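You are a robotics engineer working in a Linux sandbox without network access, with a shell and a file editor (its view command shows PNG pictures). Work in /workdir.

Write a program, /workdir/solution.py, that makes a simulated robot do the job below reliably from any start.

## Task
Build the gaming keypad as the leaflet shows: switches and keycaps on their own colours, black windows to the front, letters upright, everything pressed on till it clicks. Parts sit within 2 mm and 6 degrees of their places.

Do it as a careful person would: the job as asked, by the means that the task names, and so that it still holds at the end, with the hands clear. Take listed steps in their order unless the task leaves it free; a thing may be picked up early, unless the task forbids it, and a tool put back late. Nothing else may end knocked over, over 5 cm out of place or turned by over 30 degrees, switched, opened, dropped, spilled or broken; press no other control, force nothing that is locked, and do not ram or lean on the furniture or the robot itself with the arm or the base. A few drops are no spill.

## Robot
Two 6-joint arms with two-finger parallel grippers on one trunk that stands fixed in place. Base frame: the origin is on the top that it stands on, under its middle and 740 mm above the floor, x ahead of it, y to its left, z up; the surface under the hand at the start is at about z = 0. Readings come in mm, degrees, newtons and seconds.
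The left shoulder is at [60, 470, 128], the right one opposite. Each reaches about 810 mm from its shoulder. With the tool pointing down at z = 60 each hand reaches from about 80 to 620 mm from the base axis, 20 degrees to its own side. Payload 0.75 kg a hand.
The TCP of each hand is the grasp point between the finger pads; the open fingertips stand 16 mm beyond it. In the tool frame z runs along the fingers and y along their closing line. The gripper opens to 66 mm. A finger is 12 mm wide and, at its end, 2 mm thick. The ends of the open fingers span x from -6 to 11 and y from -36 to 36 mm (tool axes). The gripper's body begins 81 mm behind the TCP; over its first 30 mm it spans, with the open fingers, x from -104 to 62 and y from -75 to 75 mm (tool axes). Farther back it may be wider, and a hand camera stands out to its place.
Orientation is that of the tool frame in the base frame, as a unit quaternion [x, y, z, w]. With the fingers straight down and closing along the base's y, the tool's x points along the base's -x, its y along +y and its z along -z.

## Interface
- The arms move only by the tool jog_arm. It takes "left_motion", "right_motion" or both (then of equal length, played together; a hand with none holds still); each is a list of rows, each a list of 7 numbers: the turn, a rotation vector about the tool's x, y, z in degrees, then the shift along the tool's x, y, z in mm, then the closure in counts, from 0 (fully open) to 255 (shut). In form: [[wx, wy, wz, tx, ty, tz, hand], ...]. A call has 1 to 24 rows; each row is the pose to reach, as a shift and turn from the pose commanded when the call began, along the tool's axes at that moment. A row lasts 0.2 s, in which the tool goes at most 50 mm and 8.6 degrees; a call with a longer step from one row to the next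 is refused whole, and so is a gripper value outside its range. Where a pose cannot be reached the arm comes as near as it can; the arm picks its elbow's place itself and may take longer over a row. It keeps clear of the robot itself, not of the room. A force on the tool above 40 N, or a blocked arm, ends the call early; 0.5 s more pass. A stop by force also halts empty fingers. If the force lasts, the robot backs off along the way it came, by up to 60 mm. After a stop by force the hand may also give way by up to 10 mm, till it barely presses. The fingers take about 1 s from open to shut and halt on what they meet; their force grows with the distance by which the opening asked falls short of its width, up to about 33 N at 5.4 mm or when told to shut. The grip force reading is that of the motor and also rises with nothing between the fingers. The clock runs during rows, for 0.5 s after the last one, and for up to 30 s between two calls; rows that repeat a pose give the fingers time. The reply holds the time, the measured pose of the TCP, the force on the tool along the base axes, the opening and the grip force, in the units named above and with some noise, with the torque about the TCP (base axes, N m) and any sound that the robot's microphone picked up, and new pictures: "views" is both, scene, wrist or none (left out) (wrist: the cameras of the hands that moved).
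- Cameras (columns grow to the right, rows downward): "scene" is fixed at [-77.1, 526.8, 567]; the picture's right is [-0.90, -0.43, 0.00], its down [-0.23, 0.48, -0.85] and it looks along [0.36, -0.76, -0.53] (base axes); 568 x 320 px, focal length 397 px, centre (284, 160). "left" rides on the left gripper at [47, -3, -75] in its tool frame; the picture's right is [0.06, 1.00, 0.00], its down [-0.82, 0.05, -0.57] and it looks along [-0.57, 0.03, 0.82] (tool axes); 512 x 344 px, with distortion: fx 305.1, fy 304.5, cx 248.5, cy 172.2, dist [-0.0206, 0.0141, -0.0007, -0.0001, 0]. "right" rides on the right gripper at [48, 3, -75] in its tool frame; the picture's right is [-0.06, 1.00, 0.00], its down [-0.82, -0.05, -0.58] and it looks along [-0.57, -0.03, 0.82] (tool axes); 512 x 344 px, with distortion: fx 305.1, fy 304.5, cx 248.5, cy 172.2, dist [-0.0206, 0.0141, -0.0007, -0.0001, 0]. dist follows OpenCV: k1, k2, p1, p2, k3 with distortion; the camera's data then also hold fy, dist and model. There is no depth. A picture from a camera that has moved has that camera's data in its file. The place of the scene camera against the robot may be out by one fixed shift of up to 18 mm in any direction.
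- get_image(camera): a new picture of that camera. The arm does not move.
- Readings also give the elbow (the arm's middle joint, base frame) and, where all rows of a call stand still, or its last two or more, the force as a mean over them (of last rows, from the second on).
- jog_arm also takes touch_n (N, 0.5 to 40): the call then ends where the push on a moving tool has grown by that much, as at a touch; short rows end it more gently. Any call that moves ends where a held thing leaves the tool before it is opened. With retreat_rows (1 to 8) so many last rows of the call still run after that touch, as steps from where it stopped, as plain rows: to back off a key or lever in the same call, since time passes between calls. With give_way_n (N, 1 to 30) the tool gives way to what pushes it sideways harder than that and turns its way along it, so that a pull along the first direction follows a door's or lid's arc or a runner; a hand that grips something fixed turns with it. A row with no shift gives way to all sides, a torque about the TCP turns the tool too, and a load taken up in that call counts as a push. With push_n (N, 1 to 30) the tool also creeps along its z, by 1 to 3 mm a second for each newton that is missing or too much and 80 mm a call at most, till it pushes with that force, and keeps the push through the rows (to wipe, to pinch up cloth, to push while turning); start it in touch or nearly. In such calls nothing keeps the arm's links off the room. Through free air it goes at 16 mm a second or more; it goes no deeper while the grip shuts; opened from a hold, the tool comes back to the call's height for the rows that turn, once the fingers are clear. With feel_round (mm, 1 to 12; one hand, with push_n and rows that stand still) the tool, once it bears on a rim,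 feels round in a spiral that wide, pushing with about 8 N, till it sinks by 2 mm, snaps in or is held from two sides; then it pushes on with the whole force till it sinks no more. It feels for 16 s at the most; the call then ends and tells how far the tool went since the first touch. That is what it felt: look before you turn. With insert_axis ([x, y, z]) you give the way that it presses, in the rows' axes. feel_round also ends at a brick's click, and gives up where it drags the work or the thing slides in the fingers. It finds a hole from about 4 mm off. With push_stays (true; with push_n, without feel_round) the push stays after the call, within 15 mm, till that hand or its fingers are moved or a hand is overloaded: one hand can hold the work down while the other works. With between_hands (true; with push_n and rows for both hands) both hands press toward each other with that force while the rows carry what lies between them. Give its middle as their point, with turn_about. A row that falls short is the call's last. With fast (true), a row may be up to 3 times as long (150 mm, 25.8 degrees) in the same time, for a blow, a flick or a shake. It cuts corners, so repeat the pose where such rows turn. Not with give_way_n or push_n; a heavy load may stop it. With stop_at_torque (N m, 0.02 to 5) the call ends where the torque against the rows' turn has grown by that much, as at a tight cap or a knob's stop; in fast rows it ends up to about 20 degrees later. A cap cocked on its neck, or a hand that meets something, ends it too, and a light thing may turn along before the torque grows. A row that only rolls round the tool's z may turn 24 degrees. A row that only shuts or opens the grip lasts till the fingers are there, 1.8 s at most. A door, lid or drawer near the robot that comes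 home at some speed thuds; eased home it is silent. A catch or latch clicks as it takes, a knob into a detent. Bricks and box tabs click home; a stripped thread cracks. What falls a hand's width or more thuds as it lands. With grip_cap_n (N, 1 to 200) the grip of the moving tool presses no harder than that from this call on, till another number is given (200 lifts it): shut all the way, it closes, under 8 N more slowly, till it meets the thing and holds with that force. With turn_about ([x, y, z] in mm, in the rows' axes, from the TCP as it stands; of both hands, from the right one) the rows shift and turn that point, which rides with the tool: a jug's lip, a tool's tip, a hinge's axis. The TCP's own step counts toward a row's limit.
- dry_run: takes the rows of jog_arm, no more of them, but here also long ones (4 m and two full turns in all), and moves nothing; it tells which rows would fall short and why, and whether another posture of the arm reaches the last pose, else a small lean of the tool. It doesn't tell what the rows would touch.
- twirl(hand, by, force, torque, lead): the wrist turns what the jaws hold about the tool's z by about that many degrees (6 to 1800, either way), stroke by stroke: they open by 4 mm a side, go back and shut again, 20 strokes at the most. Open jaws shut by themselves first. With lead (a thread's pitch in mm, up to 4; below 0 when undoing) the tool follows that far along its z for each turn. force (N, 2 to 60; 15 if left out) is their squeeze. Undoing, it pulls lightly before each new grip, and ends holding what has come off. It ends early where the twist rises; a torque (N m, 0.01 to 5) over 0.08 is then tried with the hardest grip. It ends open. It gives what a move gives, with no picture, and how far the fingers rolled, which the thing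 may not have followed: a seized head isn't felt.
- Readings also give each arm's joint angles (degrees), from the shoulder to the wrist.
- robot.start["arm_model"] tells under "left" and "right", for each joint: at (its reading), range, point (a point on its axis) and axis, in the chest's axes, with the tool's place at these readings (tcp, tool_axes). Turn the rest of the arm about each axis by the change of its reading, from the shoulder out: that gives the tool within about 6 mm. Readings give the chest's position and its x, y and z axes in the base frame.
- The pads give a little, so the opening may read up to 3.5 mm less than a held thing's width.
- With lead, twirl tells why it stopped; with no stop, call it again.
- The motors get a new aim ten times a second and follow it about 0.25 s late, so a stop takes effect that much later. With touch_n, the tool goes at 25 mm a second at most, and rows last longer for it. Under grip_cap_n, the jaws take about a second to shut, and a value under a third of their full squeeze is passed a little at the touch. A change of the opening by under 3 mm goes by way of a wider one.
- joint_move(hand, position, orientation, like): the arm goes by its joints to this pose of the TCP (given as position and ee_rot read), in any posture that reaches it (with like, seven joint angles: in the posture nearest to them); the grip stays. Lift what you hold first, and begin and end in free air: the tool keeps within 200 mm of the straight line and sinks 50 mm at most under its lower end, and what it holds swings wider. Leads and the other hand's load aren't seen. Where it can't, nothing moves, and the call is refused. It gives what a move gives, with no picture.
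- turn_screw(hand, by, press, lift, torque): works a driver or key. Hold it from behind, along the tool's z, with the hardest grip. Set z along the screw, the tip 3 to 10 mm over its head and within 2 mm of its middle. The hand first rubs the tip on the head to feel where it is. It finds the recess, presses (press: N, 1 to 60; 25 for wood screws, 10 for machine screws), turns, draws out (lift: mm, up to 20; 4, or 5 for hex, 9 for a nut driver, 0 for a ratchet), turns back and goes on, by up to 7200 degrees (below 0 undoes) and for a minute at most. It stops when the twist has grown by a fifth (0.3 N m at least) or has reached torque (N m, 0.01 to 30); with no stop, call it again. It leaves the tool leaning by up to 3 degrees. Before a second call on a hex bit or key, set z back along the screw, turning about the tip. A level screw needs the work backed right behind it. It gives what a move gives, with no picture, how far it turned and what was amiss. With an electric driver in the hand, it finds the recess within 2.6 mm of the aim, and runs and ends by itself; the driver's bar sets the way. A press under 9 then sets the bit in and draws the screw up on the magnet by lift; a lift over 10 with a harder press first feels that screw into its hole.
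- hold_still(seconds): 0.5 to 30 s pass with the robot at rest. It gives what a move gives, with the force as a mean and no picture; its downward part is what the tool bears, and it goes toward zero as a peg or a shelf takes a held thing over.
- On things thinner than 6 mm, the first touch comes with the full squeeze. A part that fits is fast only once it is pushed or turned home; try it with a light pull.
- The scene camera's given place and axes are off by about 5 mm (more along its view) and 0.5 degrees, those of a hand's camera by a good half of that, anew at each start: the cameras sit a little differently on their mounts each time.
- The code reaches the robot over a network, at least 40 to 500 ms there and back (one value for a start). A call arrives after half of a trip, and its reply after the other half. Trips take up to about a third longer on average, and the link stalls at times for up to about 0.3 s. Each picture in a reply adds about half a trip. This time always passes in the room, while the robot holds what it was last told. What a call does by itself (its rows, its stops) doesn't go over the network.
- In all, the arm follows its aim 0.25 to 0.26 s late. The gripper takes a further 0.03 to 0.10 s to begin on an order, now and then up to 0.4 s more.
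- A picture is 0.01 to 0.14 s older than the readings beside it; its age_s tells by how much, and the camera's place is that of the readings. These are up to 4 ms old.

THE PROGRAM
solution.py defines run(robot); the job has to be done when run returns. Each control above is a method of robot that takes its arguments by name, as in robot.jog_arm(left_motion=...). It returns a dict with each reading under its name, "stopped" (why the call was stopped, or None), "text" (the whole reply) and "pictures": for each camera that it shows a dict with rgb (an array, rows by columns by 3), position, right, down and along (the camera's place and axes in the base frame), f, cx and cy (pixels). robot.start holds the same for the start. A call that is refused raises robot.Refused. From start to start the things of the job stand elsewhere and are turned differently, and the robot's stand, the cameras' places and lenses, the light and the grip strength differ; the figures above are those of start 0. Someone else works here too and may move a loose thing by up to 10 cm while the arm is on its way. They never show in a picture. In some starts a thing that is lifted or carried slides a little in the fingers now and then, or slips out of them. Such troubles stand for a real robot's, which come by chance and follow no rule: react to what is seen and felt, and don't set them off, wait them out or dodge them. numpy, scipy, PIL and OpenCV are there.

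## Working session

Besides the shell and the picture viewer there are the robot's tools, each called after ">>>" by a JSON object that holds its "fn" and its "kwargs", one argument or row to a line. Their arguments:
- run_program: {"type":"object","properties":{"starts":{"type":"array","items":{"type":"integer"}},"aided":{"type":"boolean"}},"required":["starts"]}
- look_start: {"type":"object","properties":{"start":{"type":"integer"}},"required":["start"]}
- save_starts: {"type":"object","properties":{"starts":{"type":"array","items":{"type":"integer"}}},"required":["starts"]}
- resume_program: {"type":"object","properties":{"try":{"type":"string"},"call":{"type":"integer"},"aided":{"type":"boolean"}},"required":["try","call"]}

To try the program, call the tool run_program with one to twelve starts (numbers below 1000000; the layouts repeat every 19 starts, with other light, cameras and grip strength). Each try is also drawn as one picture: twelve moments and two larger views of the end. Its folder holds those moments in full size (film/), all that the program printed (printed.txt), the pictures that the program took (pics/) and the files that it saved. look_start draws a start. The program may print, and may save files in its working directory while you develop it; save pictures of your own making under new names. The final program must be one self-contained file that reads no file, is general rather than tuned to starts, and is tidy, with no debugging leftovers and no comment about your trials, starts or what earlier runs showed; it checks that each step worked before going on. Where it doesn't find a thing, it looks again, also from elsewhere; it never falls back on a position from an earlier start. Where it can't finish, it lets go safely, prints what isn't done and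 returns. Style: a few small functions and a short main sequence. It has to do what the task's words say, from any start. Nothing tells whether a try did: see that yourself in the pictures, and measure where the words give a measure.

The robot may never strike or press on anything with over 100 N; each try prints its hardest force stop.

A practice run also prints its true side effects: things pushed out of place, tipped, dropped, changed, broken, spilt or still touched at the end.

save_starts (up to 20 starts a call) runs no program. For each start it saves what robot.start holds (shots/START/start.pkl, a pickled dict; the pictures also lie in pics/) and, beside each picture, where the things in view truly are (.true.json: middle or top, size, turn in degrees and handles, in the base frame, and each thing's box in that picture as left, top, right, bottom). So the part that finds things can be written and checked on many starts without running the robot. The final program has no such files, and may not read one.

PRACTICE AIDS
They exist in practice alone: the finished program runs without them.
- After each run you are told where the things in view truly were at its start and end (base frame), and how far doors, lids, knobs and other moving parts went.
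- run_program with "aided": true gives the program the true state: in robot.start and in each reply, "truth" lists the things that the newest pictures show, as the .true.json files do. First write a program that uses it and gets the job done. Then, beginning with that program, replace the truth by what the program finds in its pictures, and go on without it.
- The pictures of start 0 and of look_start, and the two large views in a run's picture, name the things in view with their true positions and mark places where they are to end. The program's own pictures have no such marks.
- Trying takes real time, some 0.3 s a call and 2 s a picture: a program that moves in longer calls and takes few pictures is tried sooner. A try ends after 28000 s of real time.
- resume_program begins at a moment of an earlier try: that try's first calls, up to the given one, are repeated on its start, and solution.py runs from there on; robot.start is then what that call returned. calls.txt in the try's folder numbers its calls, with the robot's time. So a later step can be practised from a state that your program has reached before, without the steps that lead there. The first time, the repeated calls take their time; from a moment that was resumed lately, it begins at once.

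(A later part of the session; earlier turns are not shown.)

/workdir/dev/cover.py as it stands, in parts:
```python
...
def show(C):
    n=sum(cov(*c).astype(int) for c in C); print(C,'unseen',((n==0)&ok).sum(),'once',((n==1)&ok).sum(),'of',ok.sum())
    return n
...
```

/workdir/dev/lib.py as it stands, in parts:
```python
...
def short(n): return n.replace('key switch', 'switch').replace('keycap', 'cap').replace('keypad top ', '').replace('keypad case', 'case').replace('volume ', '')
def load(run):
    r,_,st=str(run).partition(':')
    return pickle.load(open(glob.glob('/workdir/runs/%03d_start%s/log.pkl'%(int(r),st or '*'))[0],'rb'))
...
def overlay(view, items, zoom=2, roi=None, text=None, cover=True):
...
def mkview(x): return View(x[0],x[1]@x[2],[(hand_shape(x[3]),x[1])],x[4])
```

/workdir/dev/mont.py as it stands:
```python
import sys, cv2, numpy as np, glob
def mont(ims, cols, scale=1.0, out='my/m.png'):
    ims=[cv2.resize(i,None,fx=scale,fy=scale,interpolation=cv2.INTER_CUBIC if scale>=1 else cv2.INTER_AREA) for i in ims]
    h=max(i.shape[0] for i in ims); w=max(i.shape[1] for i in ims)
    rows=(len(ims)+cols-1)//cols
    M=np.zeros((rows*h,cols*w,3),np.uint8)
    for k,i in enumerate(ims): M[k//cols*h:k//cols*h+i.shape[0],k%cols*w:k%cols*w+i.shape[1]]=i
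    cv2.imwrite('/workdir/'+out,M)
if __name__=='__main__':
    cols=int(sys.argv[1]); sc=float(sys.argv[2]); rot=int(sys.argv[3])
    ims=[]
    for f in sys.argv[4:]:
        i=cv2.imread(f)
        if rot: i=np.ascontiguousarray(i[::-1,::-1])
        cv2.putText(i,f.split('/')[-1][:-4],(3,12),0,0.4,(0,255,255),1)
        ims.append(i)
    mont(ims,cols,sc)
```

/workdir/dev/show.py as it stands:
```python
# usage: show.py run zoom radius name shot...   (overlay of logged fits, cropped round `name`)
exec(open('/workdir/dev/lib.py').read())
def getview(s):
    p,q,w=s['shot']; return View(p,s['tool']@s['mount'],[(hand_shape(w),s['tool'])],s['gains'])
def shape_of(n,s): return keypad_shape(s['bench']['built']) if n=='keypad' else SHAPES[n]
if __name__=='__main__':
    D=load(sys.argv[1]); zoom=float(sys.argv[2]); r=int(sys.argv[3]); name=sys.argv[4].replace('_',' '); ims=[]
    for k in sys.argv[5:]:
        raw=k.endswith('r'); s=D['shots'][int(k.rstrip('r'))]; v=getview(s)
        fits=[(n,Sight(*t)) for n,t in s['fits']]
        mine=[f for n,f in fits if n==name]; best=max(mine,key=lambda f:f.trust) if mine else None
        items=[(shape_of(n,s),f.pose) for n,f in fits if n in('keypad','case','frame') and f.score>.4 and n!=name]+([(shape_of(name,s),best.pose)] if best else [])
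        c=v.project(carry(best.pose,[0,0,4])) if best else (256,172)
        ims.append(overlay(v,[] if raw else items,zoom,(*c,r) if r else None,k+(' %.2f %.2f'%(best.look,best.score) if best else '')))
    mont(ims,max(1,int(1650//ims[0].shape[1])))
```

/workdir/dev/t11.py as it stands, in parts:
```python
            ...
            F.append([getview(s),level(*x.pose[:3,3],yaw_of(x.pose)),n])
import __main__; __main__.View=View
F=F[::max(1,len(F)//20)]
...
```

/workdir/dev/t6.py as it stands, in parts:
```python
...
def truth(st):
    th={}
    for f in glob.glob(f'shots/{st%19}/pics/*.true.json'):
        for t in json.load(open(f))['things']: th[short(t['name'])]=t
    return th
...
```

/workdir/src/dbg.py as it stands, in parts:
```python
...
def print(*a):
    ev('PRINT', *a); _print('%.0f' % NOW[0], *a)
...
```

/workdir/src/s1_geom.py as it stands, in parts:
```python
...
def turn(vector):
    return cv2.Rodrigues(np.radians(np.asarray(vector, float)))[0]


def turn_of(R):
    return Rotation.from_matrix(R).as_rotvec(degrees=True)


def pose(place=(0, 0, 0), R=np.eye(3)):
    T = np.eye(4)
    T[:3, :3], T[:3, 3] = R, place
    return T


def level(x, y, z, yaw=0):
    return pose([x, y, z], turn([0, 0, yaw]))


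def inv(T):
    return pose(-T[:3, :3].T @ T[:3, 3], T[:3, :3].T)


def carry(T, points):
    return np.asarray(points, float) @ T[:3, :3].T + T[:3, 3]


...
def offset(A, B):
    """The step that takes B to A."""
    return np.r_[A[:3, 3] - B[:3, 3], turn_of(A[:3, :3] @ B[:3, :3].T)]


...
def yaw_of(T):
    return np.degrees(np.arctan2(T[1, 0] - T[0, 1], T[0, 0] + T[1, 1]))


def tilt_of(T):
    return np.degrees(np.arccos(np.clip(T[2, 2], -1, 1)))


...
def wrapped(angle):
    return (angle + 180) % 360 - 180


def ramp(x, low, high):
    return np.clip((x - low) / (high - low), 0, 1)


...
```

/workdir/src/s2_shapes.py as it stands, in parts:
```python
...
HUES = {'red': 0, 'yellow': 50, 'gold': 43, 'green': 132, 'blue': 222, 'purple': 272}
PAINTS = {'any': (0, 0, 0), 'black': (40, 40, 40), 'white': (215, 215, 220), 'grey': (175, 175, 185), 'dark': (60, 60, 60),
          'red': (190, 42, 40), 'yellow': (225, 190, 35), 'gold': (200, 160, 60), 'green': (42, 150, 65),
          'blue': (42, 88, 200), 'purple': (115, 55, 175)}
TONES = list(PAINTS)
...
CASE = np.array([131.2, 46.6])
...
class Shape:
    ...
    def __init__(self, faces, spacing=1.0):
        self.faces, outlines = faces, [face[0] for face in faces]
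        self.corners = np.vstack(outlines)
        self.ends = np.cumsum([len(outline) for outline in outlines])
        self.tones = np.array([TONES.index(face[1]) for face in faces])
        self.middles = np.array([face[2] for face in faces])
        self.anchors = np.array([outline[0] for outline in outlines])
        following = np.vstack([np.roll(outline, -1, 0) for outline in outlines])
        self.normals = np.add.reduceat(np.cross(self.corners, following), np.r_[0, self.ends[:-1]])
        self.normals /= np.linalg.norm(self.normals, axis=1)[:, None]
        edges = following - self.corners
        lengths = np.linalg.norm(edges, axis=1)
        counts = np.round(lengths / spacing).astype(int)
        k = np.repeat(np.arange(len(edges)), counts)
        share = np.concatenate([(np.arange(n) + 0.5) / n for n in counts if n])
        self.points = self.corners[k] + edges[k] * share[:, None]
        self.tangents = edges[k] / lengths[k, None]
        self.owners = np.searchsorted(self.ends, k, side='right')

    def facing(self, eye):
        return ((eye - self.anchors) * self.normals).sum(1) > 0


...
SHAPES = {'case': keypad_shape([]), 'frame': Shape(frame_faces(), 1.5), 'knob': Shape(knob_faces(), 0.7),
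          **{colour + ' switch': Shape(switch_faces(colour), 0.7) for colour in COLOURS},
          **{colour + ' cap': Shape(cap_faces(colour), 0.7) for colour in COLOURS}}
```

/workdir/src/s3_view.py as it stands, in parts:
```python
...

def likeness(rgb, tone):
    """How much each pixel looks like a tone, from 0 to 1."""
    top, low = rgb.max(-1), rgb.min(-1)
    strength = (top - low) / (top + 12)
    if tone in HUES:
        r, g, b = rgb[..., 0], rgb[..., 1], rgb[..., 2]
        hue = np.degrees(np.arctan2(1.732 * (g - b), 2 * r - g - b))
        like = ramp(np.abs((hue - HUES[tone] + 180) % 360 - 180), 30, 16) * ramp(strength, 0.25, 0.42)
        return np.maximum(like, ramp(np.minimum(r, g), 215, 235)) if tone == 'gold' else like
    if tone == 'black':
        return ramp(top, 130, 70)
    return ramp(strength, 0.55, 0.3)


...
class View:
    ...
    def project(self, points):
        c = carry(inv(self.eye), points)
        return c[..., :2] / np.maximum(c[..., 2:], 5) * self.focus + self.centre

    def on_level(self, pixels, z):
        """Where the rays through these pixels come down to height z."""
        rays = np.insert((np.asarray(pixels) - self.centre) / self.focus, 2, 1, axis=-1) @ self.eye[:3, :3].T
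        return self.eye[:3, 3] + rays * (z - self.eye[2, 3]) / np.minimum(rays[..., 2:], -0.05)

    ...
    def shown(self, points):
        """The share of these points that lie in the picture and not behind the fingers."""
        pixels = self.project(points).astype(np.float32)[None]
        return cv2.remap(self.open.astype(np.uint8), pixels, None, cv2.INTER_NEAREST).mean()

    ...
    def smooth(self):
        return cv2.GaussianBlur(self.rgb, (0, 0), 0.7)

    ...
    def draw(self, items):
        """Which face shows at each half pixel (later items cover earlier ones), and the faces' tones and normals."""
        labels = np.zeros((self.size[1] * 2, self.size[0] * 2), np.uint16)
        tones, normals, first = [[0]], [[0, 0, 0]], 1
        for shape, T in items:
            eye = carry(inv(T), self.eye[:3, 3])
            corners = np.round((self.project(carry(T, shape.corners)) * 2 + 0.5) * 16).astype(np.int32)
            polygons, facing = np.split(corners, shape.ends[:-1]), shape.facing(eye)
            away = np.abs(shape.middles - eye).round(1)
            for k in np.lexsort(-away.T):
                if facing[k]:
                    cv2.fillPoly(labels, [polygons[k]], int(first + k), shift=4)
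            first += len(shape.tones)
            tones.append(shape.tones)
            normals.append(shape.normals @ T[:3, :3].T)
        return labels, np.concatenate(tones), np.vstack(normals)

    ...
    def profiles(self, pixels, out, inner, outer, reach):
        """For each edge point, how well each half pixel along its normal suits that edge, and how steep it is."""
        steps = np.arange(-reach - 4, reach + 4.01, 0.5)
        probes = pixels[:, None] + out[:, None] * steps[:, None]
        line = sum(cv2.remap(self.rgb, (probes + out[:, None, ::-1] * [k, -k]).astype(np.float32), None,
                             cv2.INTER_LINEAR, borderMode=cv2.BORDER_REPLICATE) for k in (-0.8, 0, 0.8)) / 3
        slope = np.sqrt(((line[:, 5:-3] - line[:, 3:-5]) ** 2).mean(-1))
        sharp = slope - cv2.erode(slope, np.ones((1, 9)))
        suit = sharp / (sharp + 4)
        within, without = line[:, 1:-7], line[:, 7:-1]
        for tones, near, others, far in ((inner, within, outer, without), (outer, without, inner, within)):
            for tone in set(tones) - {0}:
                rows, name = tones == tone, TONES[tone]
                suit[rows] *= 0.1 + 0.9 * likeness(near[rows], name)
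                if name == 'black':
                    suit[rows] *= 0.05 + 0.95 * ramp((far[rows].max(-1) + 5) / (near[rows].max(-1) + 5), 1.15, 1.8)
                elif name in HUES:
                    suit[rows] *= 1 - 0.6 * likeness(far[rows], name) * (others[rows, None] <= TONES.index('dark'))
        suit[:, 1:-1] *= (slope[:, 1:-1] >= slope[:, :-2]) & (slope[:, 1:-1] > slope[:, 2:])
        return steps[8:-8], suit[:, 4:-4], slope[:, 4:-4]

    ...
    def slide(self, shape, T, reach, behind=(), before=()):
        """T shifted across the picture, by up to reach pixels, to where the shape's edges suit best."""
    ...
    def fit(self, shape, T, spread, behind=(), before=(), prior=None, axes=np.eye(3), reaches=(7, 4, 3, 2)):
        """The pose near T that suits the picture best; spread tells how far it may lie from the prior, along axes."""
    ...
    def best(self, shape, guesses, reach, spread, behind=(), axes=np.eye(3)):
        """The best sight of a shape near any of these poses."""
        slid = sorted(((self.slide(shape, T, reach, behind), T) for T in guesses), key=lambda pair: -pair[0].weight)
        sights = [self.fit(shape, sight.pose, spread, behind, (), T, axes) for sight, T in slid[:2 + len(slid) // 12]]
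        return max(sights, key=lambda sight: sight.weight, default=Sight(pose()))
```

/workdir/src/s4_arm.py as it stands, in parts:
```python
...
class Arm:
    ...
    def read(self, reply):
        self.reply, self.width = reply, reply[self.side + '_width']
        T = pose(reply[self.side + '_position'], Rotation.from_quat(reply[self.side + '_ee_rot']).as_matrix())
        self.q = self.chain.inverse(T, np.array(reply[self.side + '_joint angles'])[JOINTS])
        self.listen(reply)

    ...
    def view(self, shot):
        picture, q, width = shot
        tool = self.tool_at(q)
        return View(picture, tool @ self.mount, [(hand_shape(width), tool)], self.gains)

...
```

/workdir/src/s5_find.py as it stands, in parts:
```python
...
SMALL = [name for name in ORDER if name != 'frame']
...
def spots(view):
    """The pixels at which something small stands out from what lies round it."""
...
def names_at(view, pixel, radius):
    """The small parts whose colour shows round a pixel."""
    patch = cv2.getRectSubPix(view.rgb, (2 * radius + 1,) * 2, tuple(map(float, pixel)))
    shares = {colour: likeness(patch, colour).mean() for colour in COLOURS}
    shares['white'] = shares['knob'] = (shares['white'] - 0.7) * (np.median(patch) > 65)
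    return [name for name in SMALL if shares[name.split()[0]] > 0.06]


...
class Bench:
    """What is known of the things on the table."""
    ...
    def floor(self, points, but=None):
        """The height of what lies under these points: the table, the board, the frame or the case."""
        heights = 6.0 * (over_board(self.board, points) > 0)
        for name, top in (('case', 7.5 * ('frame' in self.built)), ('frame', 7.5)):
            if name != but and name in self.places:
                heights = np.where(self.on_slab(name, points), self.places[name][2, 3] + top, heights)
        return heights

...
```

>>> {"fn": "run_program", "kwargs": {
  "starts": [40,46,48,49,42,57],
  "aided": true
}}

```text
start 40: the program ran to its end; ended at 137 s after 54 calls; force stops 0; side effects: none; picture: runs/017_start40/film.png
truly, at the start (base frame, mm): keypad case middle [91.0, 217.0, 17.0], turned -45.0 degrees; red key switch middle [225.0, 300.0, 14.0], turned -90.0 degrees; yellow key switch middle [272.0, 277.0, 14.0], turned -90.0 degrees; green key switch middle [241.0, 215.0, 14.0], turned 9.0 degrees; blue key switch middle [272.0, 232.0, 14.0], turned -90.0 degrees; white key switch middle [225.0, 255.0, 14.0], turned -90.0 degrees; red keycap middle [285.0, -42.0, 11.0], turned 16.0 degrees; yellow keycap middle [225.0, -10.0, 11.0], turned -90.0 degrees; green keycap middle [291.0, -92.0, 11.0], turned -148.0 degrees; blue keycap middle [225.0, -100.0, 11.0], turned -90.0 degrees; white keycap middle [225.0, -55.0, 11.0], turned -90.0 degrees; keypad top frame middle [324.0, 100.0, 17.0], turned -90.0 degrees; volume knob middle [366.0, -35.0, 11.0], turned -120.0 degrees; small beige work board middle [280.0, 100.0, 7.0], turned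 -90.0 degrees; keypad leaflet middle [493.0, 102.0, 133.0], turned -92.0 degrees; red t-shirt middle [463.0, 463.0, 44.0]
truly, at the end (base frame, mm): keypad case middle [91.0, 217.0, 17.0], turned -45.0 degrees; red key switch middle [225.0, 300.0, 14.0], turned -90.0 degrees; yellow key switch middle [272.0, 277.0, 14.0], turned -90.0 degrees; green key switch middle [241.0, 215.0, 14.0], turned 9.0 degrees; blue key switch middle [272.0, 232.0, 14.0], turned -90.0 degrees; white key switch middle [225.0, 255.0, 14.0], turned -90.0 degrees; red keycap middle [285.0, -42.0, 11.0], turned 16.0 degrees; yellow keycap middle [225.0, -10.0, 11.0], turned -90.0 degrees; green keycap middle [291.0, -92.0, 11.0], turned -148.0 degrees; blue keycap middle [225.0, -100.0, 11.0], turned -90.0 degrees; white keycap middle [225.0, -55.0, 11.0], turned -90.0 degrees; keypad top frame middle [324.0, 100.0, 17.0], turned -90.0 degrees; volume knob middle [366.0, -35.0, 11.0], turned -120.0 degrees; blue power lead middle [371.0, -426.0, 3.0]; small beige work board middle [280.0, 100.0, 7.0], turned -90.0 degrees; red t-shirt middle [463.0, 463.0, 44.0]
t 137 cpu 5 shots 20 calls 36

start 46: the program ran to its end; ended at 133 s after 56 calls; force stops 0; side effects: none; picture: runs/017_start46/film.png
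truly, at the start (base frame, mm): keypad case middle [89.0, 116.0, 17.0], turned 63.0 degrees; red key switch middle [239.0, 317.0, 14.0], turned -120.0 degrees; yellow key switch middle [272.0, 277.0, 14.0], turned -90.0 degrees; green key switch middle [225.0, 210.0, 14.0], turned -90.0 degrees; blue key switch middle [272.0, 232.0, 14.0], turned -90.0 degrees; white key switch middle [225.0, 255.0, 14.0], turned -90.0 degrees; red keycap middle [272.0, -32.0, 11.0], turned -90.0 degrees; yellow keycap middle [225.0, -10.0, 11.0], turned -90.0 degrees; green keycap middle [272.0, -77.0, 11.0], turned -90.0 degrees; blue keycap middle [222.0, -118.0, 11.0], turned 35.0 degrees; white keycap middle [225.0, -55.0, 11.0], turned -90.0 degrees; keypad top frame middle [324.0, 100.0, 17.0], turned -90.0 degrees; volume knob middle [191.0, 104.0, 11.0], turned -100.0 degrees; keypad leaflet middle [475.0, 22.0, 133.0], turned -89.0 degrees; small beige work board middle [280.0, 100.0, 7.0], turned -90.0 degrees; red t-shirt middle [463.0, 463.0, 44.0]
truly, at the end (base frame, mm): keypad case middle [89.0, 116.0, 17.0], turned 63.0 degrees; red key switch middle [239.0, 317.0, 14.0], turned -120.0 degrees; yellow key switch middle [272.0, 277.0, 14.0], turned -90.0 degrees; green key switch middle [225.0, 210.0, 14.0], turned -90.0 degrees; blue key switch middle [272.0, 232.0, 14.0], turned -90.0 degrees; white key switch middle [225.0, 255.0, 14.0], turned -90.0 degrees; red keycap middle [272.0, -32.0, 11.0], turned -90.0 degrees; yellow keycap middle [225.0, -10.0, 11.0], turned -90.0 degrees; green keycap middle [272.0, -77.0, 11.0], turned -90.0 degrees; blue keycap middle [222.0, -118.0, 11.0], turned 35.0 degrees; white keycap middle [225.0, -55.0, 11.0], turned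 -90.0 degrees; keypad top frame middle [324.0, 100.0, 17.0], turned -90.0 degrees; volume knob middle [191.0, 104.0, 11.0], turned -100.0 degrees; blue plug middle [229.0, -406.0, 6.0], turned 90.0 degrees; blue plug middle [229.0, -446.0, 6.0], turned 90.0 degrees; yellow plug middle [229.0, -482.0, 6.0], turned 90.0 degrees
t 133 cpu 5 shots 20 calls 38

start 48: the program ran to its end; ended at 138 s after 54 calls; force stops 0; side effects: none; picture: runs/017_start48/film.png
truly, at the start (base frame, mm): keypad case middle [97.0, 131.0, 17.0], turned -12.0 degrees; red key switch middle [232.0, 260.0, 14.0], turned -92.0 degrees; yellow key switch middle [278.0, 236.0, 14.0], turned -92.0 degrees; green key switch middle [229.0, 170.0, 14.0], turned -92.0 degrees; blue key switch middle [281.0, 181.0, 14.0], turned 125.0 degrees; white key switch middle [238.0, 210.0, 14.0], turned -175.0 degrees; red keycap middle [269.0, -73.0, 11.0], turned -92.0 degrees; yellow keycap middle [223.0, -50.0, 11.0], turned -92.0 degrees; green keycap middle [267.0, -118.0, 11.0], turned -92.0 degrees; blue keycap middle [210.0, -128.0, 11.0], turned 101.0 degrees; white keycap middle [221.0, -95.0, 11.0], turned -92.0 degrees; keypad top frame middle [325.0, 57.0, 17.0], turned -92.0 degrees; volume knob middle [368.0, -64.0, 10.0], turned 87.0 degrees; small beige work board middle [281.0, 59.0, 7.0], turned -92.0 degrees; keypad leaflet middle [520.0, 47.0, 133.0], turned -88.0 degrees; red t-shirt middle [463.0, 413.0, 44.0]
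truly, at the end (base frame, mm): keypad case middle [97.0, 131.0, 17.0], turned -12.0 degrees; red key switch middle [232.0, 260.0, 14.0], turned -92.0 degrees; yellow key switch middle [278.0, 236.0, 14.0], turned -92.0 degrees; green key switch middle [229.0, 170.0, 14.0], turned -92.0 degrees; blue key switch middle [281.0, 181.0, 14.0], turned 125.0 degrees; white key switch middle [238.0, 210.0, 14.0], turned -175.0 degrees; red keycap middle [269.0, -73.0, 11.0], turned -92.0 degrees; yellow keycap middle [223.0, -50.0, 11.0], turned -92.0 degrees; green keycap middle [267.0, -118.0, 11.0], turned -92.0 degrees; blue keycap middle [210.0, -128.0, 11.0], turned 101.0 degrees; white keycap middle [221.0, -95.0, 11.0], turned -92.0 degrees; keypad top frame middle [325.0, 57.0, 17.0], turned -92.0 degrees; volume knob middle [368.0, -64.0, 10.0], turned 87.0 degrees; blue plug middle [229.0, -456.0, 6.0], turned 90.0 degrees; blue plug middle [229.0, -496.0, 6.0], turned 90.0 degrees; blue power lead middle [371.0, -476.0, 3.0]
t 138 cpu 6 shots 20 calls 36

start 49: the program ran to its end; ended at 129 s after 54 calls; force stops 0; side effects: none; picture: runs/017_start49/film.png
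truly, at the start (base frame, mm): keypad case middle [65.0, 211.0, 17.0], turned 86.0 degrees; red key switch middle [154.0, 295.0, 14.0], turned -90.0 degrees; yellow key switch middle [201.0, 272.0, 14.0], turned -90.0 degrees; green key switch middle [141.0, 186.0, 14.0], turned -48.0 degrees; blue key switch middle [201.0, 227.0, 14.0], turned -90.0 degrees; white key switch middle [154.0, 250.0, 14.0], turned -90.0 degrees; red keycap middle [200.0, -37.0, 11.0], turned -90.0 degrees; yellow keycap middle [153.0, -15.0, 11.0], turned -90.0 degrees; green keycap middle [200.0, -82.0, 11.0], turned -90.0 degrees; blue keycap middle [153.0, -105.0, 11.0], turned -90.0 degrees; white keycap middle [153.0, -60.0, 11.0], turned -90.0 degrees; keypad top frame middle [253.0, 94.0, 17.0], turned -90.0 degrees; yellow power lead middle [358.0, -502.0, 3.0]; blue power lead middle [321.0, -426.0, 3.0]; modular power supply middle [260.0, -605.0, 76.0], turned -90.0 degrees; red t-shirt middle [413.0, 462.0, 44.0]
truly, at the end (base frame, mm): keypad case middle [65.0, 211.0, 17.0], turned 86.0 degrees; red key switch middle [154.0, 295.0, 14.0], turned -90.0 degrees; yellow key switch middle [201.0, 272.0, 14.0], turned -90.0 degrees; green key switch middle [141.0, 186.0, 14.0], turned -48.0 degrees; blue key switch middle [201.0, 227.0, 14.0], turned -90.0 degrees; white key switch middle [154.0, 250.0, 14.0], turned -90.0 degrees; red keycap middle [200.0, -37.0, 11.0], turned -90.0 degrees; yellow keycap middle [153.0, -15.0, 11.0], turned -90.0 degrees; green keycap middle [200.0, -82.0, 11.0], turned -90.0 degrees; blue keycap middle [153.0, -105.0, 11.0], turned -90.0 degrees; white keycap middle [153.0, -60.0, 11.0], turned -90.0 degrees; keypad top frame middle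 [253.0, 94.0, 17.0], turned -90.0 degrees; blue power lead middle [321.0, -426.0, 3.0]; red t-shirt middle [413.0, 462.0, 44.0]; yellow power lead middle [358.0, -502.0, 3.0]; small beige work board middle [209.0, 94.0, 7.0], turned -90.0 degrees
t 129 cpu 6 shots 20 calls 36

start 42: the program ran to its end; ended at 119 s after 53 calls; force stops 0; side effects: none; picture: runs/017_start42/film.png
truly, at the start (base frame, mm): keypad case middle [101.0, 108.0, 17.0], turned 26.0 degrees; red key switch middle [227.0, 197.0, 14.0], turned -92.0 degrees; yellow key switch middle [273.0, 173.0, 14.0], turned -92.0 degrees; green key switch middle [235.0, 121.0, 14.0], turned 18.0 degrees; blue key switch middle [272.0, 128.0, 14.0], turned -92.0 degrees; white key switch middle [226.0, 152.0, 14.0], turned -92.0 degrees; red keycap middle [264.0, -136.0, 11.0], turned -92.0 degrees; yellow keycap middle [218.0, -113.0, 11.0], turned -92.0 degrees; green keycap middle [263.0, -181.0, 11.0], turned -92.0 degrees; blue keycap middle [215.0, -203.0, 11.0], turned -92.0 degrees; white keycap middle [216.0, -158.0, 11.0], turned -92.0 degrees; keypad top frame middle [320.0, -6.0, 17.0], turned -92.0 degrees; volume knob middle [238.0, -4.0, 14.0], turned 170.0 degrees; keypad leaflet middle [488.0, 40.0, 133.0], turned -93.0 degrees; red t-shirt middle [463.0, 363.0, 44.0]; small beige work board middle [276.0, -4.0, 7.0], turned -92.0 degrees
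truly, at the end (base frame, mm): keypad case middle [101.0, 108.0, 17.0], turned 26.0 degrees; red key switch middle [227.0, 197.0, 14.0], turned -92.0 degrees; yellow key switch middle [273.0, 173.0, 14.0], turned -92.0 degrees; green key switch middle [235.0, 121.0, 14.0], turned 18.0 degrees; blue key switch middle [272.0, 128.0, 14.0], turned -92.0 degrees; white key switch middle [226.0, 152.0, 14.0], turned -92.0 degrees; red keycap middle [264.0, -136.0, 11.0], turned -92.0 degrees; yellow keycap middle [218.0, -113.0, 11.0], turned -92.0 degrees; green keycap middle [263.0, -181.0, 11.0], turned -92.0 degrees; blue keycap middle [215.0, -203.0, 11.0], turned -92.0 degrees; white keycap middle [216.0, -158.0, 11.0], turned -92.0 degrees; keypad top frame middle [320.0, -6.0, 17.0], turned -92.0 degrees; volume knob middle [238.0, -4.0, 14.0], turned 170.0 degrees; blue plug middle [229.0, -506.0, 6.0], turned 90.0 degrees; red t-shirt middle [463.0, 363.0, 44.0]; blue plug middle [229.0, -546.0, 6.0], turned 90.0 degrees
t 119 cpu 5 shots 20 calls 35

start 57: the program ran to its end; ended at 126 s after 56 calls; force stops 0; side effects: none; picture: runs/017_start57/film.png
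truly, at the start (base frame, mm): keypad case middle [188.0, -46.0, 20.0], turned -70.0 degrees; red key switch middle [228.0, 162.0, 14.0], turned -91.0 degrees; yellow key switch middle [265.0, 152.0, 14.0], turned -85.0 degrees; green key switch middle [227.0, 72.0, 14.0], turned -91.0 degrees; blue key switch middle [274.0, 93.0, 14.0], turned -91.0 degrees; white key switch middle [227.0, 117.0, 14.0], turned -91.0 degrees; red keycap middle [257.0, -176.0, 11.0], turned -136.0 degrees; yellow keycap middle [224.0, -148.0, 11.0], turned -91.0 degrees; green keycap middle [270.0, -216.0, 11.0], turned -91.0 degrees; blue keycap middle [208.0, -240.0, 11.0], turned 57.0 degrees; white keycap middle [223.0, -193.0, 11.0], turned -91.0 degrees; keypad top frame middle [324.0, -40.0, 17.0], turned -91.0 degrees; volume knob middle [110.0, -32.0, 8.0], turned 43.0 degrees; small beige work board middle [280.0, -39.0, 7.0], turned -91.0 degrees; keypad leaflet middle [513.0, -55.0, 133.0], turned -95.0 degrees; red t-shirt middle [463.0, 312.0, 44.0]
truly, at the end (base frame, mm): keypad case middle [188.0, -46.0, 20.0], turned -70.0 degrees; red key switch middle [228.0, 162.0, 14.0], turned -91.0 degrees; yellow key switch middle [265.0, 152.0, 14.0], turned -85.0 degrees; green key switch middle [227.0, 72.0, 14.0], turned -91.0 degrees; blue key switch middle [274.0, 93.0, 14.0], turned -91.0 degrees; white key switch middle [227.0, 117.0, 14.0], turned -91.0 degrees; red keycap middle [257.0, -176.0, 11.0], turned -136.0 degrees; yellow keycap middle [224.0, -148.0, 11.0], turned -91.0 degrees; green keycap middle [270.0, -216.0, 11.0], turned -91.0 degrees; blue keycap middle [208.0, -240.0, 11.0], turned 57.0 degrees; white keycap middle [223.0, -193.0, 11.0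], turned -91.0 degrees; keypad top frame middle [324.0, -40.0, 17.0], turned -91.0 degrees; volume knob middle [110.0, -32.0, 8.0], turned 43.0 degrees; red t-shirt middle [463.0, 312.0, 44.0]; blue plug middle [229.0, -556.0, 6.0], turned 90.0 degrees; blue plug middle [229.0, -596.0, 6.0], turned 90.0 degrees
t 126 cpu 5 shots 20 calls 38
```

```bash
cd /workdir; cat > dev/mk2.py <<'E'
__name__='x'
exec(open('dev/show.py').read())
S=pickle.load(open('my/survey.pkl','rb'))
for d in S.values():
    d['shift']=None
for st in (40,46,48,49,42,57):
    D=load(f'17:{st}'); th={short(k):v for k,v in pickle.load(open(f'runs/017_start{st}/truth.pkl','rb')).items()}
    S[f'17:{st}']=dict(V=[(s['shot'][0],s['tool'],s['mount'],s['shot'][2],s['gains']) for s in D['shots']],board=D['shots'][-1]['bench']['board'],th=th)
D=load(16); th={}
for f in glob.glob('shots/1/pics/*.true.json'):
    for t in json.load(open(f))['things']: th[short(t['name'])]=t
S['16:1']=dict(V=[(s['shot'][0],s['tool'],s['mount'],s['shot'][2],s['gains']) for s in [D['shots'][k] for k in (161,162,163,171,172,173,174,175,176,234,235,236,237,238,239,240)]],board=D['shots'][-1]['bench']['board'],th={k:th[k] for k in ('white switch','knob','frame')})
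for r,d in S.items():
    f=d['th']['frame']; true=level(*f['centre'][:2],0,f['yaw'])@pose([0,-44,0]); d['shift']=d['board'][:2,3]-true[:2,3]; print(r,d['shift'],end='; ')
pickle.dump(S,open('my/survey2.pkl','wb'))
ims=[]
for r,d in S.items():
    if r[:2]!='17': continue
    for k,x in enumerate(d['V'][8:]):
        n=('white switch','white cap','knob')[k//4]
        if n!='knob' and k%4 in (2,): continue
        v=mkview(x); t=d['th'][n]; p=np.array(t['centre'])+[*d['shift'],0]; sc=305/np.linalg.norm(p-v.eye[:3,3])
        im=overlay(v,[],7.3/sc*.55,(*v.project(p),20*sc)); ims.append(cv2.resize(im,(160,160)))
mont(ims,10)
E
python3 dev/mk2.py
```

```text
13:10 [8.68 1.69]; 14:19 [-1.07  0.94]; 14:21 [0.19 3.75]; 14:27 [ 4.65 -1.38]; 14:30 [5.33 1.45]; 14:35 [2.05 2.04]; 14:36 [2.62 0.01]; 17:40 [-0.54  3.21]; 17:46 [ 5.03 -1.63]; 17:48 [7.94 1.8 ]; 17:49 [4.26 0.91]; 17:42 [ 0.04 -1.06]; 17:57 [0.42 3.25]; 16:1 [-8.55 -0.49]; 
```

View /workdir/my/m.png

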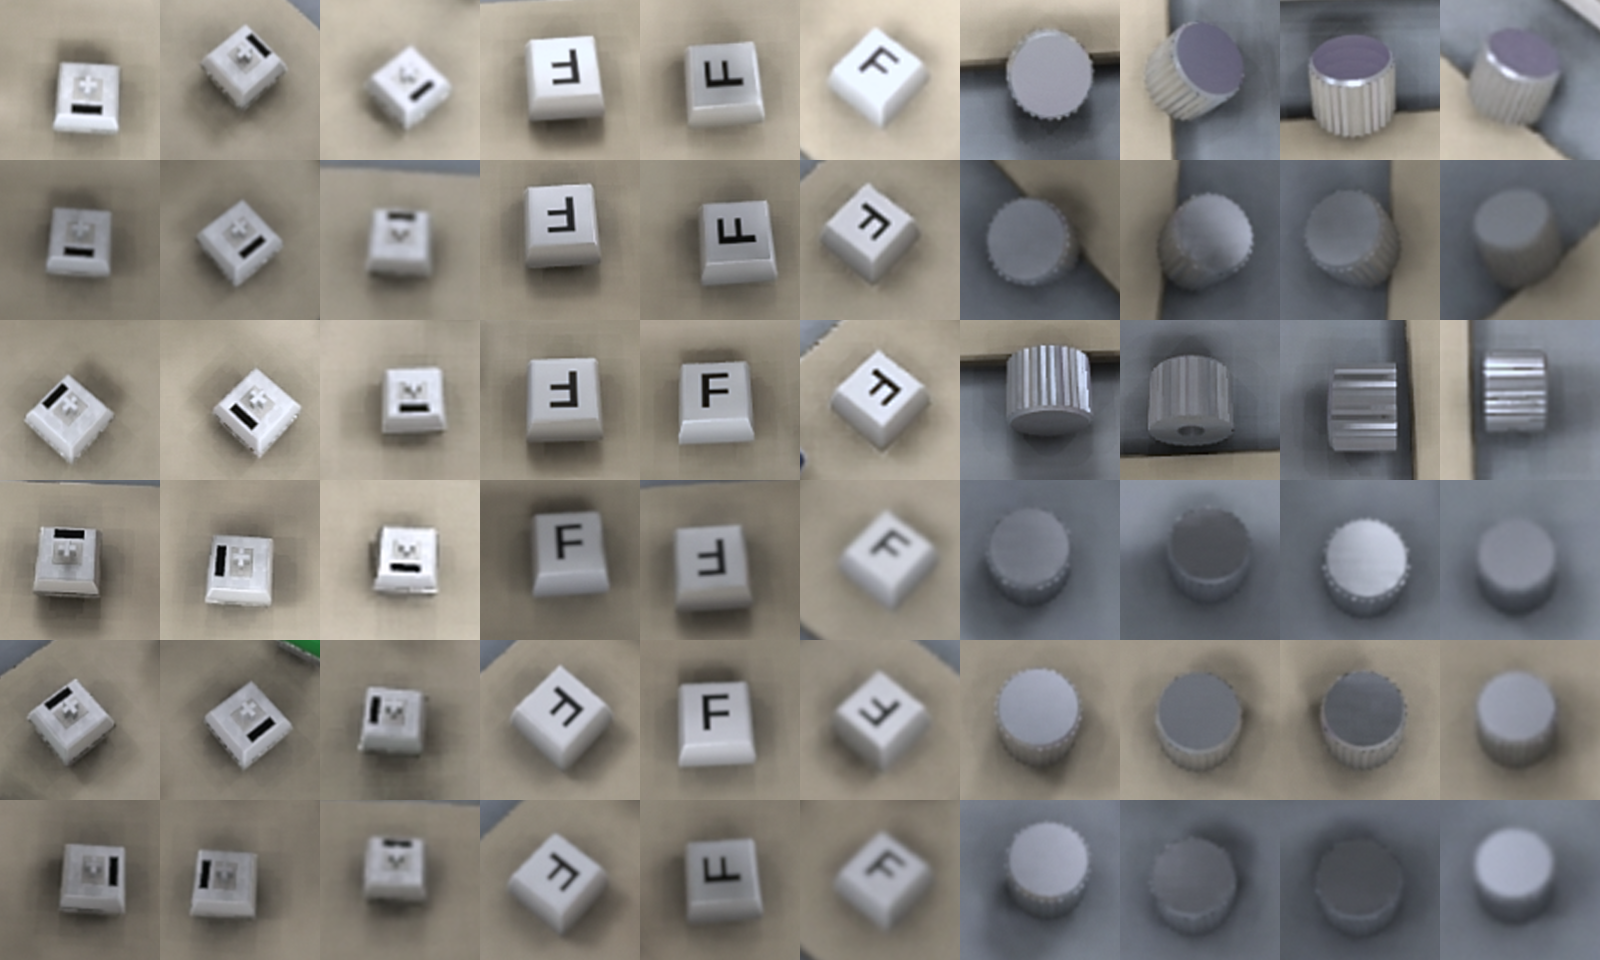

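```bash
cd /workdir; python3 - <<'E'
p='src/s1_geom.py'; s=open(p).read()
s=s.replace("return Rotation.from_matrix(R).as_rotvec(degrees=True)","return np.degrees(cv2.Rodrigues(R)[0].ravel())")
s=s.replace("return np.r_[A[:3, 3] - B[:3, 3], turn_of(A[:3, :3] @ B[:3, :3].T)]","return np.concatenate([A[:3, 3] - B[:3, 3], turn_of(A[:3, :3] @ B[:3, :3].T)])")
open(p,'w').write(s)
p='src/s3_view.py'; s=open(p).read()
s=s.replace('''def likeness(rgb, tone):
    """How much each pixel looks like a tone, from 0 to 1."""
    top, low = rgb.max(-1), rgb.min(-1)
    strength = (top - low) / (top + 12)
    if tone in HUES:
        r, g, b = rgb[..., 0], rgb[..., 1], rgb[..., 2]
''','''def brightness(rgb):
    return np.maximum(np.maximum(rgb[..., 0], rgb[..., 1]), rgb[..., 2])


def likeness(rgb, tone):
    """How much each pixel looks like a tone, from 0 to 1."""
    r, g, b, top = rgb[..., 0], rgb[..., 1], rgb[..., 2], brightness(rgb)
    strength = (top + brightness(-rgb)) / (top + 12)
    if tone in HUES:
''')
s=s.replace("ramp((far[rows].max(-1) + 5) / (near[rows].max(-1) + 5), 1.15, 1.8)","ramp((brightness(far[rows]) + 5) / (brightness(near[rows]) + 5), 1.15, 1.8)")
s=s.replace("slope = np.sqrt(((line[:, 5:-3] - line[:, 3:-5]) ** 2).mean(-1))","slope = np.sqrt((line[:, 5:-3] - line[:, 3:-5]) ** 2 @ np.float32([1, 1, 1]) / 3)")
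s=s.replace("""        c = carry(inv(self.eye), points)
        return c[..., :2] / np.maximum""","""        c = (points - self.eye[:3, 3]) @ self.eye[:3, :3]
        return c[..., :2] / np.maximum""")
s=s.replace("""            polygons, facing = np.split(corners, shape.ends[:-1]), shape.facing(eye)
            away = np.abs(shape.middles - eye).round(1)
            for k in np.lexsort(-away.T):
                if facing[k]:
                    cv2.fillPoly(labels, [polygons[k]], int(first + k), shift=4)
""","""            order = np.lexsort(-np.abs(shape.middles - eye).round(1).T)
            for k in order[shape.facing(eye)[order]].tolist():
                cv2.fillPoly(labels, [corners[shape.spans[k]]], first + k, shift=4)
""")
open(p,'w').write(s)
p='src/s2_shapes.py'; s=open(p).read()
s=s.replace("""        self.ends = np.cumsum([len(outline) for outline in outlines])
""","""        ends = np.cumsum([0] + [len(outline) for outline in outlines])
        self.spans = list(map(slice, ends, ends[1:]))
""").replace("np.r_[0, self.ends[:-1]])","ends[:-1])").replace("np.searchsorted(self.ends, k, side='right')","np.searchsorted(ends[1:], k, side='right')")
open(p,'w').write(s)
E
cat > dev/t12.py <<'E'
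# all hypotheses at all spots and true places of the pale parts
exec(open('dev/lib.py').read())
S=pickle.load(open('my/survey2.pkl','rb')); rows=[]; t0=time.time(); PALE=['white switch','white cap','knob']
def hyps(view,name,pixel,floor,reach):
    shape,out=SHAPES[name],[]
    for tilt in (0,95,180):
        if tilt==180 and 'switch' in name: continue
        T = pose(R=turn([tilt, 0, 0])) @ pose(-(shape.corners.min(0) + shape.corners.max(0)) / 2)
        middle = view.on_level(pixel, floor - carry(T, shape.corners)[:, 2].min())
        yaws = range(0, (180 if name=='knob' else 360) if tilt == 95 else 1 if name == 'knob' else 90, 15)
        G=[level(*middle, yaw) @ T for yaw in yaws]
        if name=='knob' and tilt==0: G+=[pose(middle,turn(25*np.array([np.cos(a),np.sin(a),0])))@T for a in np.radians(range(0,360,60))]
        sl=max(view.slide(shape,g,reach).score for g in G)
        s = view.best(shape, G, reach, (5, 5, 2, 5, 5, 10))
        for spin in ([0] if name=='knob' else [0,90,180,270]):
            out.append((name,tilt,spin,sl,s.score,tuple(view.fit(shape,s.pose@level(0,0,0,spin),(1,1,.5,2,2,3),reaches=(3,2)))))
        if name=='knob' and tilt==95: out.append((name,tilt,1,sl,s.score,tuple(view.fit(shape,s.pose@pose([0,0,14.6],turn([180,0,0])),(1,1,.5,2,2,3),reaches=(3,2)))))
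    return out
rng=np.random.default_rng(0)
for r in list(S)[int(sys.argv[1])::2]:
    d=S[r]; B=Bench(d['board']); th=d['th']; P={n:np.array(t['centre'])+[*d['shift'],0] for n,t in th.items() if n in SMALL}
    for i,x in enumerate(d['V']):
        v=mkview(x); px=list(spots(v)); tags=[]
        for p in px: tags.append(next((n for n in P if np.linalg.norm(v.on_level(p,P[n][2])-P[n])<13),None))
        found=[True]*len(px)
        for n in PALE:
            if n in P and n not in tags and v.shown(P[n]+np.array([[a,b,0] for a in(-9,9) for b in(-9,9)]))==1 and np.linalg.norm(P[n]-v.eye[:3,3])<1.6*v.eye[2,3]+30: px.append(v.project(P[n])); tags.append(n); found.append(False)
        for p,tag,f in zip(px,tags,found):
            pt=v.on_level(p,10); dist=carry(inv(v.eye),pt)[2]; names=names_at(v,p,int(7*305/dist)); q=v.on_level(p,20)
            if any((np.abs(carry(inv(level(*th[k]['centre'],th[k]['yaw'])),q-[*d['shift'],0])[:2])<CASE/2+9).all() for k in ('case','frame') if k in th) and not tag: continue
            if tag in PALE: use=PALE
            elif tag and rng.random()<.25: use=names
            elif not tag and names and r!='16:1' and rng.random()<.2: use=names
            else: continue
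            rows.append(dict(r=r,i=i,px=p,tag=tag,found=f,names=names,dist=dist,H=[h for n in use for h in hyps(v,n,p,float(B.floor(pt)),2*int(2.5*305/dist+1.5))]))
pickle.dump(rows,open(f'my/hyp{sys.argv[1]}.pkl','wb')); print(len(rows),time.time()-t0)
E
export OMP_NUM_THREADS=1 OPENBLAS_NUM_THREADS=1; python3 dev/t12.py 0 > my/o1.txt 2>&1 & python3 dev/t12.py 1 > my/o2.txt 2>&1; wait; tail -n 5 my/o1.txt my/o2.txt
```

```text
==> my/o1.txt <==
350 340.2163767814636

==> my/o2.txt <==
342 329.0632576942444
```

```bash
cd /workdir; cat > dev/t13.py <<'E'
exec(open('dev/lib.py').read())
S=pickle.load(open('my/survey2.pkl','rb')); rows=sum([pickle.load(open(f'my/hyp{k}.pkl','rb')) for k in (0,1)],[])
def parts(self, shape, T):
    middle = T[:3, 3] + T[:3, :3] @ (shape.corners.min(0) + shape.corners.max(0)) / 2
    scale=self.focus[0] / max(carry(inv(self.eye), middle)[2], 60); radius = 17 * scale
    centre = self.project(middle)
    (u0, v0), (u1, v1) = (np.clip(centre + side * radius, 0, self.size).astype(int) for side in (-1, 1))
    shown = self.shown(carry(T, shape.points))
    if shown < 0.5: return None
    weights = ramp(np.linalg.norm(np.mgrid[u0:u1, v0:v1].T - centre, axis=-1), radius, 0.75 * radius)
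    weights = (weights * self.open[v0:v1, u0:u1])[..., None]
    labels, tones, normals = self.draw([(shape, T)])
    labels, paints = labels[2 * v0:2 * v1, 2 * u0:2 * u1], np.array(list(PAINTS.values()))[tones]
    inks = [np.isin(tones, TONES.index(tone))[:, None] for tone in ('black', 'white')]
    table = np.hstack([paints, *(paints * n[:, None] for n in normals.T), *inks, np.sign(tones)[:, None]])
    layers = cv2.resize(table.astype(np.float32)[labels], None, fx=0.5, fy=0.5, interpolation=cv2.INTER_LINEAR)
    return layers,weights,self.ground[v0:v1, u0:u1],self.smooth[v0:v1, u0:u1],scale,shown
def look(P,keep=1,wide=2.2,fine=0,ink=(1,1),noise=9,tint=0,blur=1.1):
    if P is None: return 0,1
    layers,weights,ground,rgb,scale,shown=P; radius=17*scale
    *shades, black, white, cover = np.split(cv2.GaussianBlur(layers, (0, 0), blur), [3, 6, 9, 12, 13, 14], axis=-1)
    shadows = [cv2.GaussianBlur(1 - cover, (0, 0), radius / 5)[..., None] * shades[0], cv2.GaussianBlur(cover, (0, 0), radius / 5)[..., None] * (1 - cover) * ground]
    L=[rgb-ground,rgb - (1 - cover) * ground,*shades,*shadows]+[black*ground]*ink[0]+[white*ground]*ink[1]+[cover*np.float32([100,0,-100])]*tint
    X=np.concatenate(L,axis=-1).astype(np.float32)
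    if fine: X=cv2.GaussianBlur(X,(0,0),fine*scale)
    if keep<1: X=X-(1-keep)*cv2.GaussianBlur(X,(0,0),wide*scale)
    X=(X*weights).reshape(-1,len(L),3).transpose(1,0,2).reshape(len(L),-1).astype(float); e,b,A=X[0],X[1],X[2:]
    rest = b - np.linalg.solve(A @ A.T + 1e3 * np.eye(len(A)), A @ b) @ A
    inside=cover[...,0]>.9; level=(np.median(rgb[inside].mean(-1))+5)/(np.median(ground[inside].mean(-1))+5) if inside.any() else 1
    return (1 - (rest ** 2).sum() / ((e ** 2).sum()+3*noise*(weights**2).sum())) * min(1, shown + 0.1),level
VAR=eval(sys.argv[2]); last=None
for row in rows[int(sys.argv[1])::2]:
    if last!=(row['r'],row['i']): last=(row['r'],row['i']); v=mkview(S[row['r']]['V'][row['i']])
    row['L']=[[look(P,**k) for k in VAR] for P in (parts(v,SHAPES[h[0]],h[5][0]) if h[5][1]>.2 else None for h in row['H'])]
pickle.dump((VAR,rows[int(sys.argv[1])::2]),open(f'my/looks{sys.argv[1]}.pkl','wb'))
E
cat > dev/t14.py <<'E'
exec(open('dev/lib.py').read())
S=pickle.load(open('my/survey2.pkl','rb')); L=[pickle.load(open(f'my/looks{k}.pkl','rb')) for k in (0,1)]; VAR=L[0][0]; rows=L[0][1]+L[1][1]
def right(row,h):
    n,T=h[0],h[5][0]; t=S[row['r']]['th'].get(n)
    if n!=row['tag']: return 0
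    if n=='knob': return 2*((tilt_of(T)<50) if t['tilt']<50 else 60<tilt_of(T)<120)
    if tilt_of(T)>30: return 0
    return 1+(abs(wrapped(yaw_of(T)-t['yaw']))<15)
def trusts(row,k,w,tip):
    return np.array([l[k][0]+w*h[5][1]-tip*(tilt_of(h[5][0])>50)-.6*ramp(l[k][1],*((.55,.35) if h[0]=='knob' else (.85,.55)))*(h[0] in('knob','white cap','white switch')) for h,l in zip(row['H'],row['L'])])
def report(k,w,tip):
    out=[]
    for grp in ('white switch','white cap','knob','col'):
        for near in (1,0):
            R=[r for r in rows if r['tag'] and (r['tag']==grp or grp=='col' and r['tag'][:4] not in('whit','knob')) and (r['dist']<170)==near and r['H']]
            ok=np.array([right(r,r['H'][trusts(r,k,w,tip).argmax()]) for r in R]); t=[trusts(r,k,w,tip).max() for r,o in zip(R,ok) if o]
            out.append('%d/%d/%d %.2f'%((ok==0).sum(),(ok==1).sum(),len(R),np.percentile(t,10)))
    f=[trusts(r,k,w,tip).max() for r in rows if not r['tag'] and r['H']]
    print(k,w,tip,' | '.join(out),'false',np.percentile(f,[90,97,100]))
if __name__=='__main__':
  for k in range(len(VAR)):
    print(VAR[k])
    for w,tip in eval(sys.argv[1]): report(k,w,tip)
  for g in ('white switch','white cap','knob'): print(g,'not spotted',[(r['r'],r['i']) for r in rows if r['tag']==g and not r['found']],'not named',sum(r['tag']==g and g not in r['names'] for r in rows))
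E
export OMP_NUM_THREADS=1 OPENBLAS_NUM_THREADS=1; V="[{},dict(ink=(0,0)),dict(keep=.3,noise=3,ink=(0,1)),dict(keep=.3,noise=3,ink=(0,1),tint=1,fine=.4),dict(keep=.15,noise=2,ink=(0,1),tint=1,fine=.4),dict(keep=.3,noise=3,ink=(1,1),tint=1,fine=.4)]"; time (python3 dev/t13.py 0 "$V" & python3 dev/t13.py 1 "$V"; wait); python3 dev/t14.py "[(.4,.05),(.4,.15)]"
```

```text
{}
0 0.4 0.05 13/0/25 1.06 | 17/4/66 0.96 | 2/2/18 0.85 | 14/1/73 1.03 | 7/0/26 0.81 | 15/0/54 1.00 | 2/0/31 1.06 | 11/9/118 1.15 false [0.93 1.04 1.33]
0 0.4 0.15 12/1/25 0.96 | 14/5/66 0.95 | 1/2/18 0.71 | 11/3/73 0.96 | 4/0/26 0.76 | 18/0/54 1.02 | 2/0/31 1.06 | 10/10/118 1.14 false [0.9  1.01 1.33]
{'ink': (0, 0)}
1 0.4 0.05 12/1/25 0.95 | 20/3/66 0.92 | 4/0/18 1.03 | 18/2/73 0.96 | 6/0/26 0.79 | 9/0/54 0.98 | 2/0/31 1.05 | 12/6/118 1.12 false [0.93 1.04 1.33]
1 0.4 0.15 12/1/25 0.95 | 16/4/66 0.90 | 3/1/18 0.99 | 15/2/73 0.93 | 3/0/26 0.74 | 17/0/54 0.99 | 2/0/31 1.05 | 10/7/118 1.10 false [0.9  1.01 1.33]
{'keep': 0.3, 'noise': 3, 'ink': (0, 1)}
2 0.4 0.05 12/1/25 0.96 | 19/1/66 0.92 | 4/0/18 0.90 | 14/1/73 0.85 | 7/0/26 0.64 | 10/0/54 0.82 | 2/0/31 0.95 | 11/1/118 1.03 false [0.77 0.92 1.33]
2 0.4 0.15 9/4/25 0.37 | 18/1/66 0.90 | 3/1/18 0.89 | 12/1/73 0.85 | 6/0/26 0.55 | 13/0/54 0.65 | 2/0/31 0.95 | 9/2/118 1.02 false [0.74 0.87 1.33]
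{'keep': 0.3, 'noise': 3, 'ink': (0, 1), 'tint': 1, 'fine': 0.4}
3 0.4 0.05 12/1/25 0.98 | 19/1/66 0.92 | 4/0/18 0.97 | 14/1/73 0.88 | 8/0/26 0.72 | 11/0/54 0.89 | 2/0/31 0.99 | 11/1/118 1.05 false [0.81 0.93 1.33]
3 0.4 0.15 11/2/25 0.68 | 18/1/66 0.91 | 2/2/18 0.75 | 11/2/73 0.86 | 5/0/26 0.58 | 13/0/54 0.70 | 2/0/31 0.99 | 9/2/118 1.03 false [0.79 0.88 1.33]
{'keep': 0.15, 'noise': 2, 'ink': (0, 1), 'tint': 1, 'fine': 0.4}
4 0.4 0.05 12/1/25 0.98 | 19/1/66 0.93 | 4/0/18 0.94 | 13/2/73 0.82 | 8/0/26 0.60 | 11/0/54 0.77 | 2/0/31 0.95 | 11/1/118 0.99 false [0.74 0.84 1.33]
4 0.4 0.15 11/2/25 0.67 | 18/1/66 0.91 | 2/2/18 0.71 | 11/2/73 0.83 | 6/0/26 0.46 | 13/0/54 0.61 | 2/0/31 0.95 | 9/2/118 0.98 false [0.69 0.78 1.33]
{'keep': 0.3, 'noise': 3, 'ink': (1, 1), 'tint': 1, 'fine': 0.4}
5 0.4 0.05 12/1/25 0.98 | 15/4/66 0.90 | 4/0/18 0.98 | 13/3/73 0.89 | 9/0/26 0.75 | 12/0/54 0.89 | 2/0/31 1.02 | 11/2/118 1.06 false [0.84 0.95 1.33]
5 0.4 0.15 11/2/25 0.70 | 14/5/66 0.89 | 2/2/18 0.76 | 12/3/73 0.89 | 6/0/26 0.62 | 16/0/54 0.86 | 2/0/31 1.02 | 9/3/118 1.04 false [0.81 0.9  1.33]
white switch not spotted [('17:42', 19)] not named 0
white cap not spotted [] not named 0
knob not spotted [('17:49', 19), ('17:46', 1), ('17:49', 16), ('14:27', 0), ('17:48', 16)] not named 0
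real	1m51.559s
user	3m37.414s
sys	0m2.258s
```

```bash
cd /workdir; cat > dev/t15.py <<'E'
__name__='x'
exec(open('dev/t14.py').read())
k,w,tip=eval(sys.argv[1]); sel=eval('lambda r:'+sys.argv[2]); ims=[]
for r in rows:
    if not r['H'] or not sel(r): continue
    t=trusts(r,k,w,tip); j=t.argmax(); h=r['H'][j]
    if (r['tag'] and right(r,h)==2) or (not r['tag'] and t[j]<.85): continue
    v=mkview(S[r['r']]['V'][r['i']]); sc=305/r['dist']; own=[i for i,g in enumerate(r['H']) if g[0]==r['tag'] and g[1]==(95 if r['tag']=='knob' and r['r'] in('13:10','17:48') else 0)]
    for i in [j]+([max(own,key=lambda i:t[i])] if own else []):
        g=r['H'][i]; im=overlay(v,[(SHAPES[g[0]],g[5][0])],4/sc,(*r['px'],20*sc),f"{g[0]} t{tilt_of(g[5][0]):.0f}"); im=cv2.resize(im,(160,160))
        cv2.circle(im,(80,80),2,(0,255,0),-1); cv2.putText(im,'%.2f %.2f %.2f'%(r['L'][i][k][0],g[5][1],r['L'][i][k][1]),(3,154),0,.45,(0,255,255),1); ims.append(im)
print(len(ims)); mont(ims[:60],10)
E
python3 dev/t15.py "3,.4,.1" "r['tag'] and r['dist']<190"
```

```text
50
```

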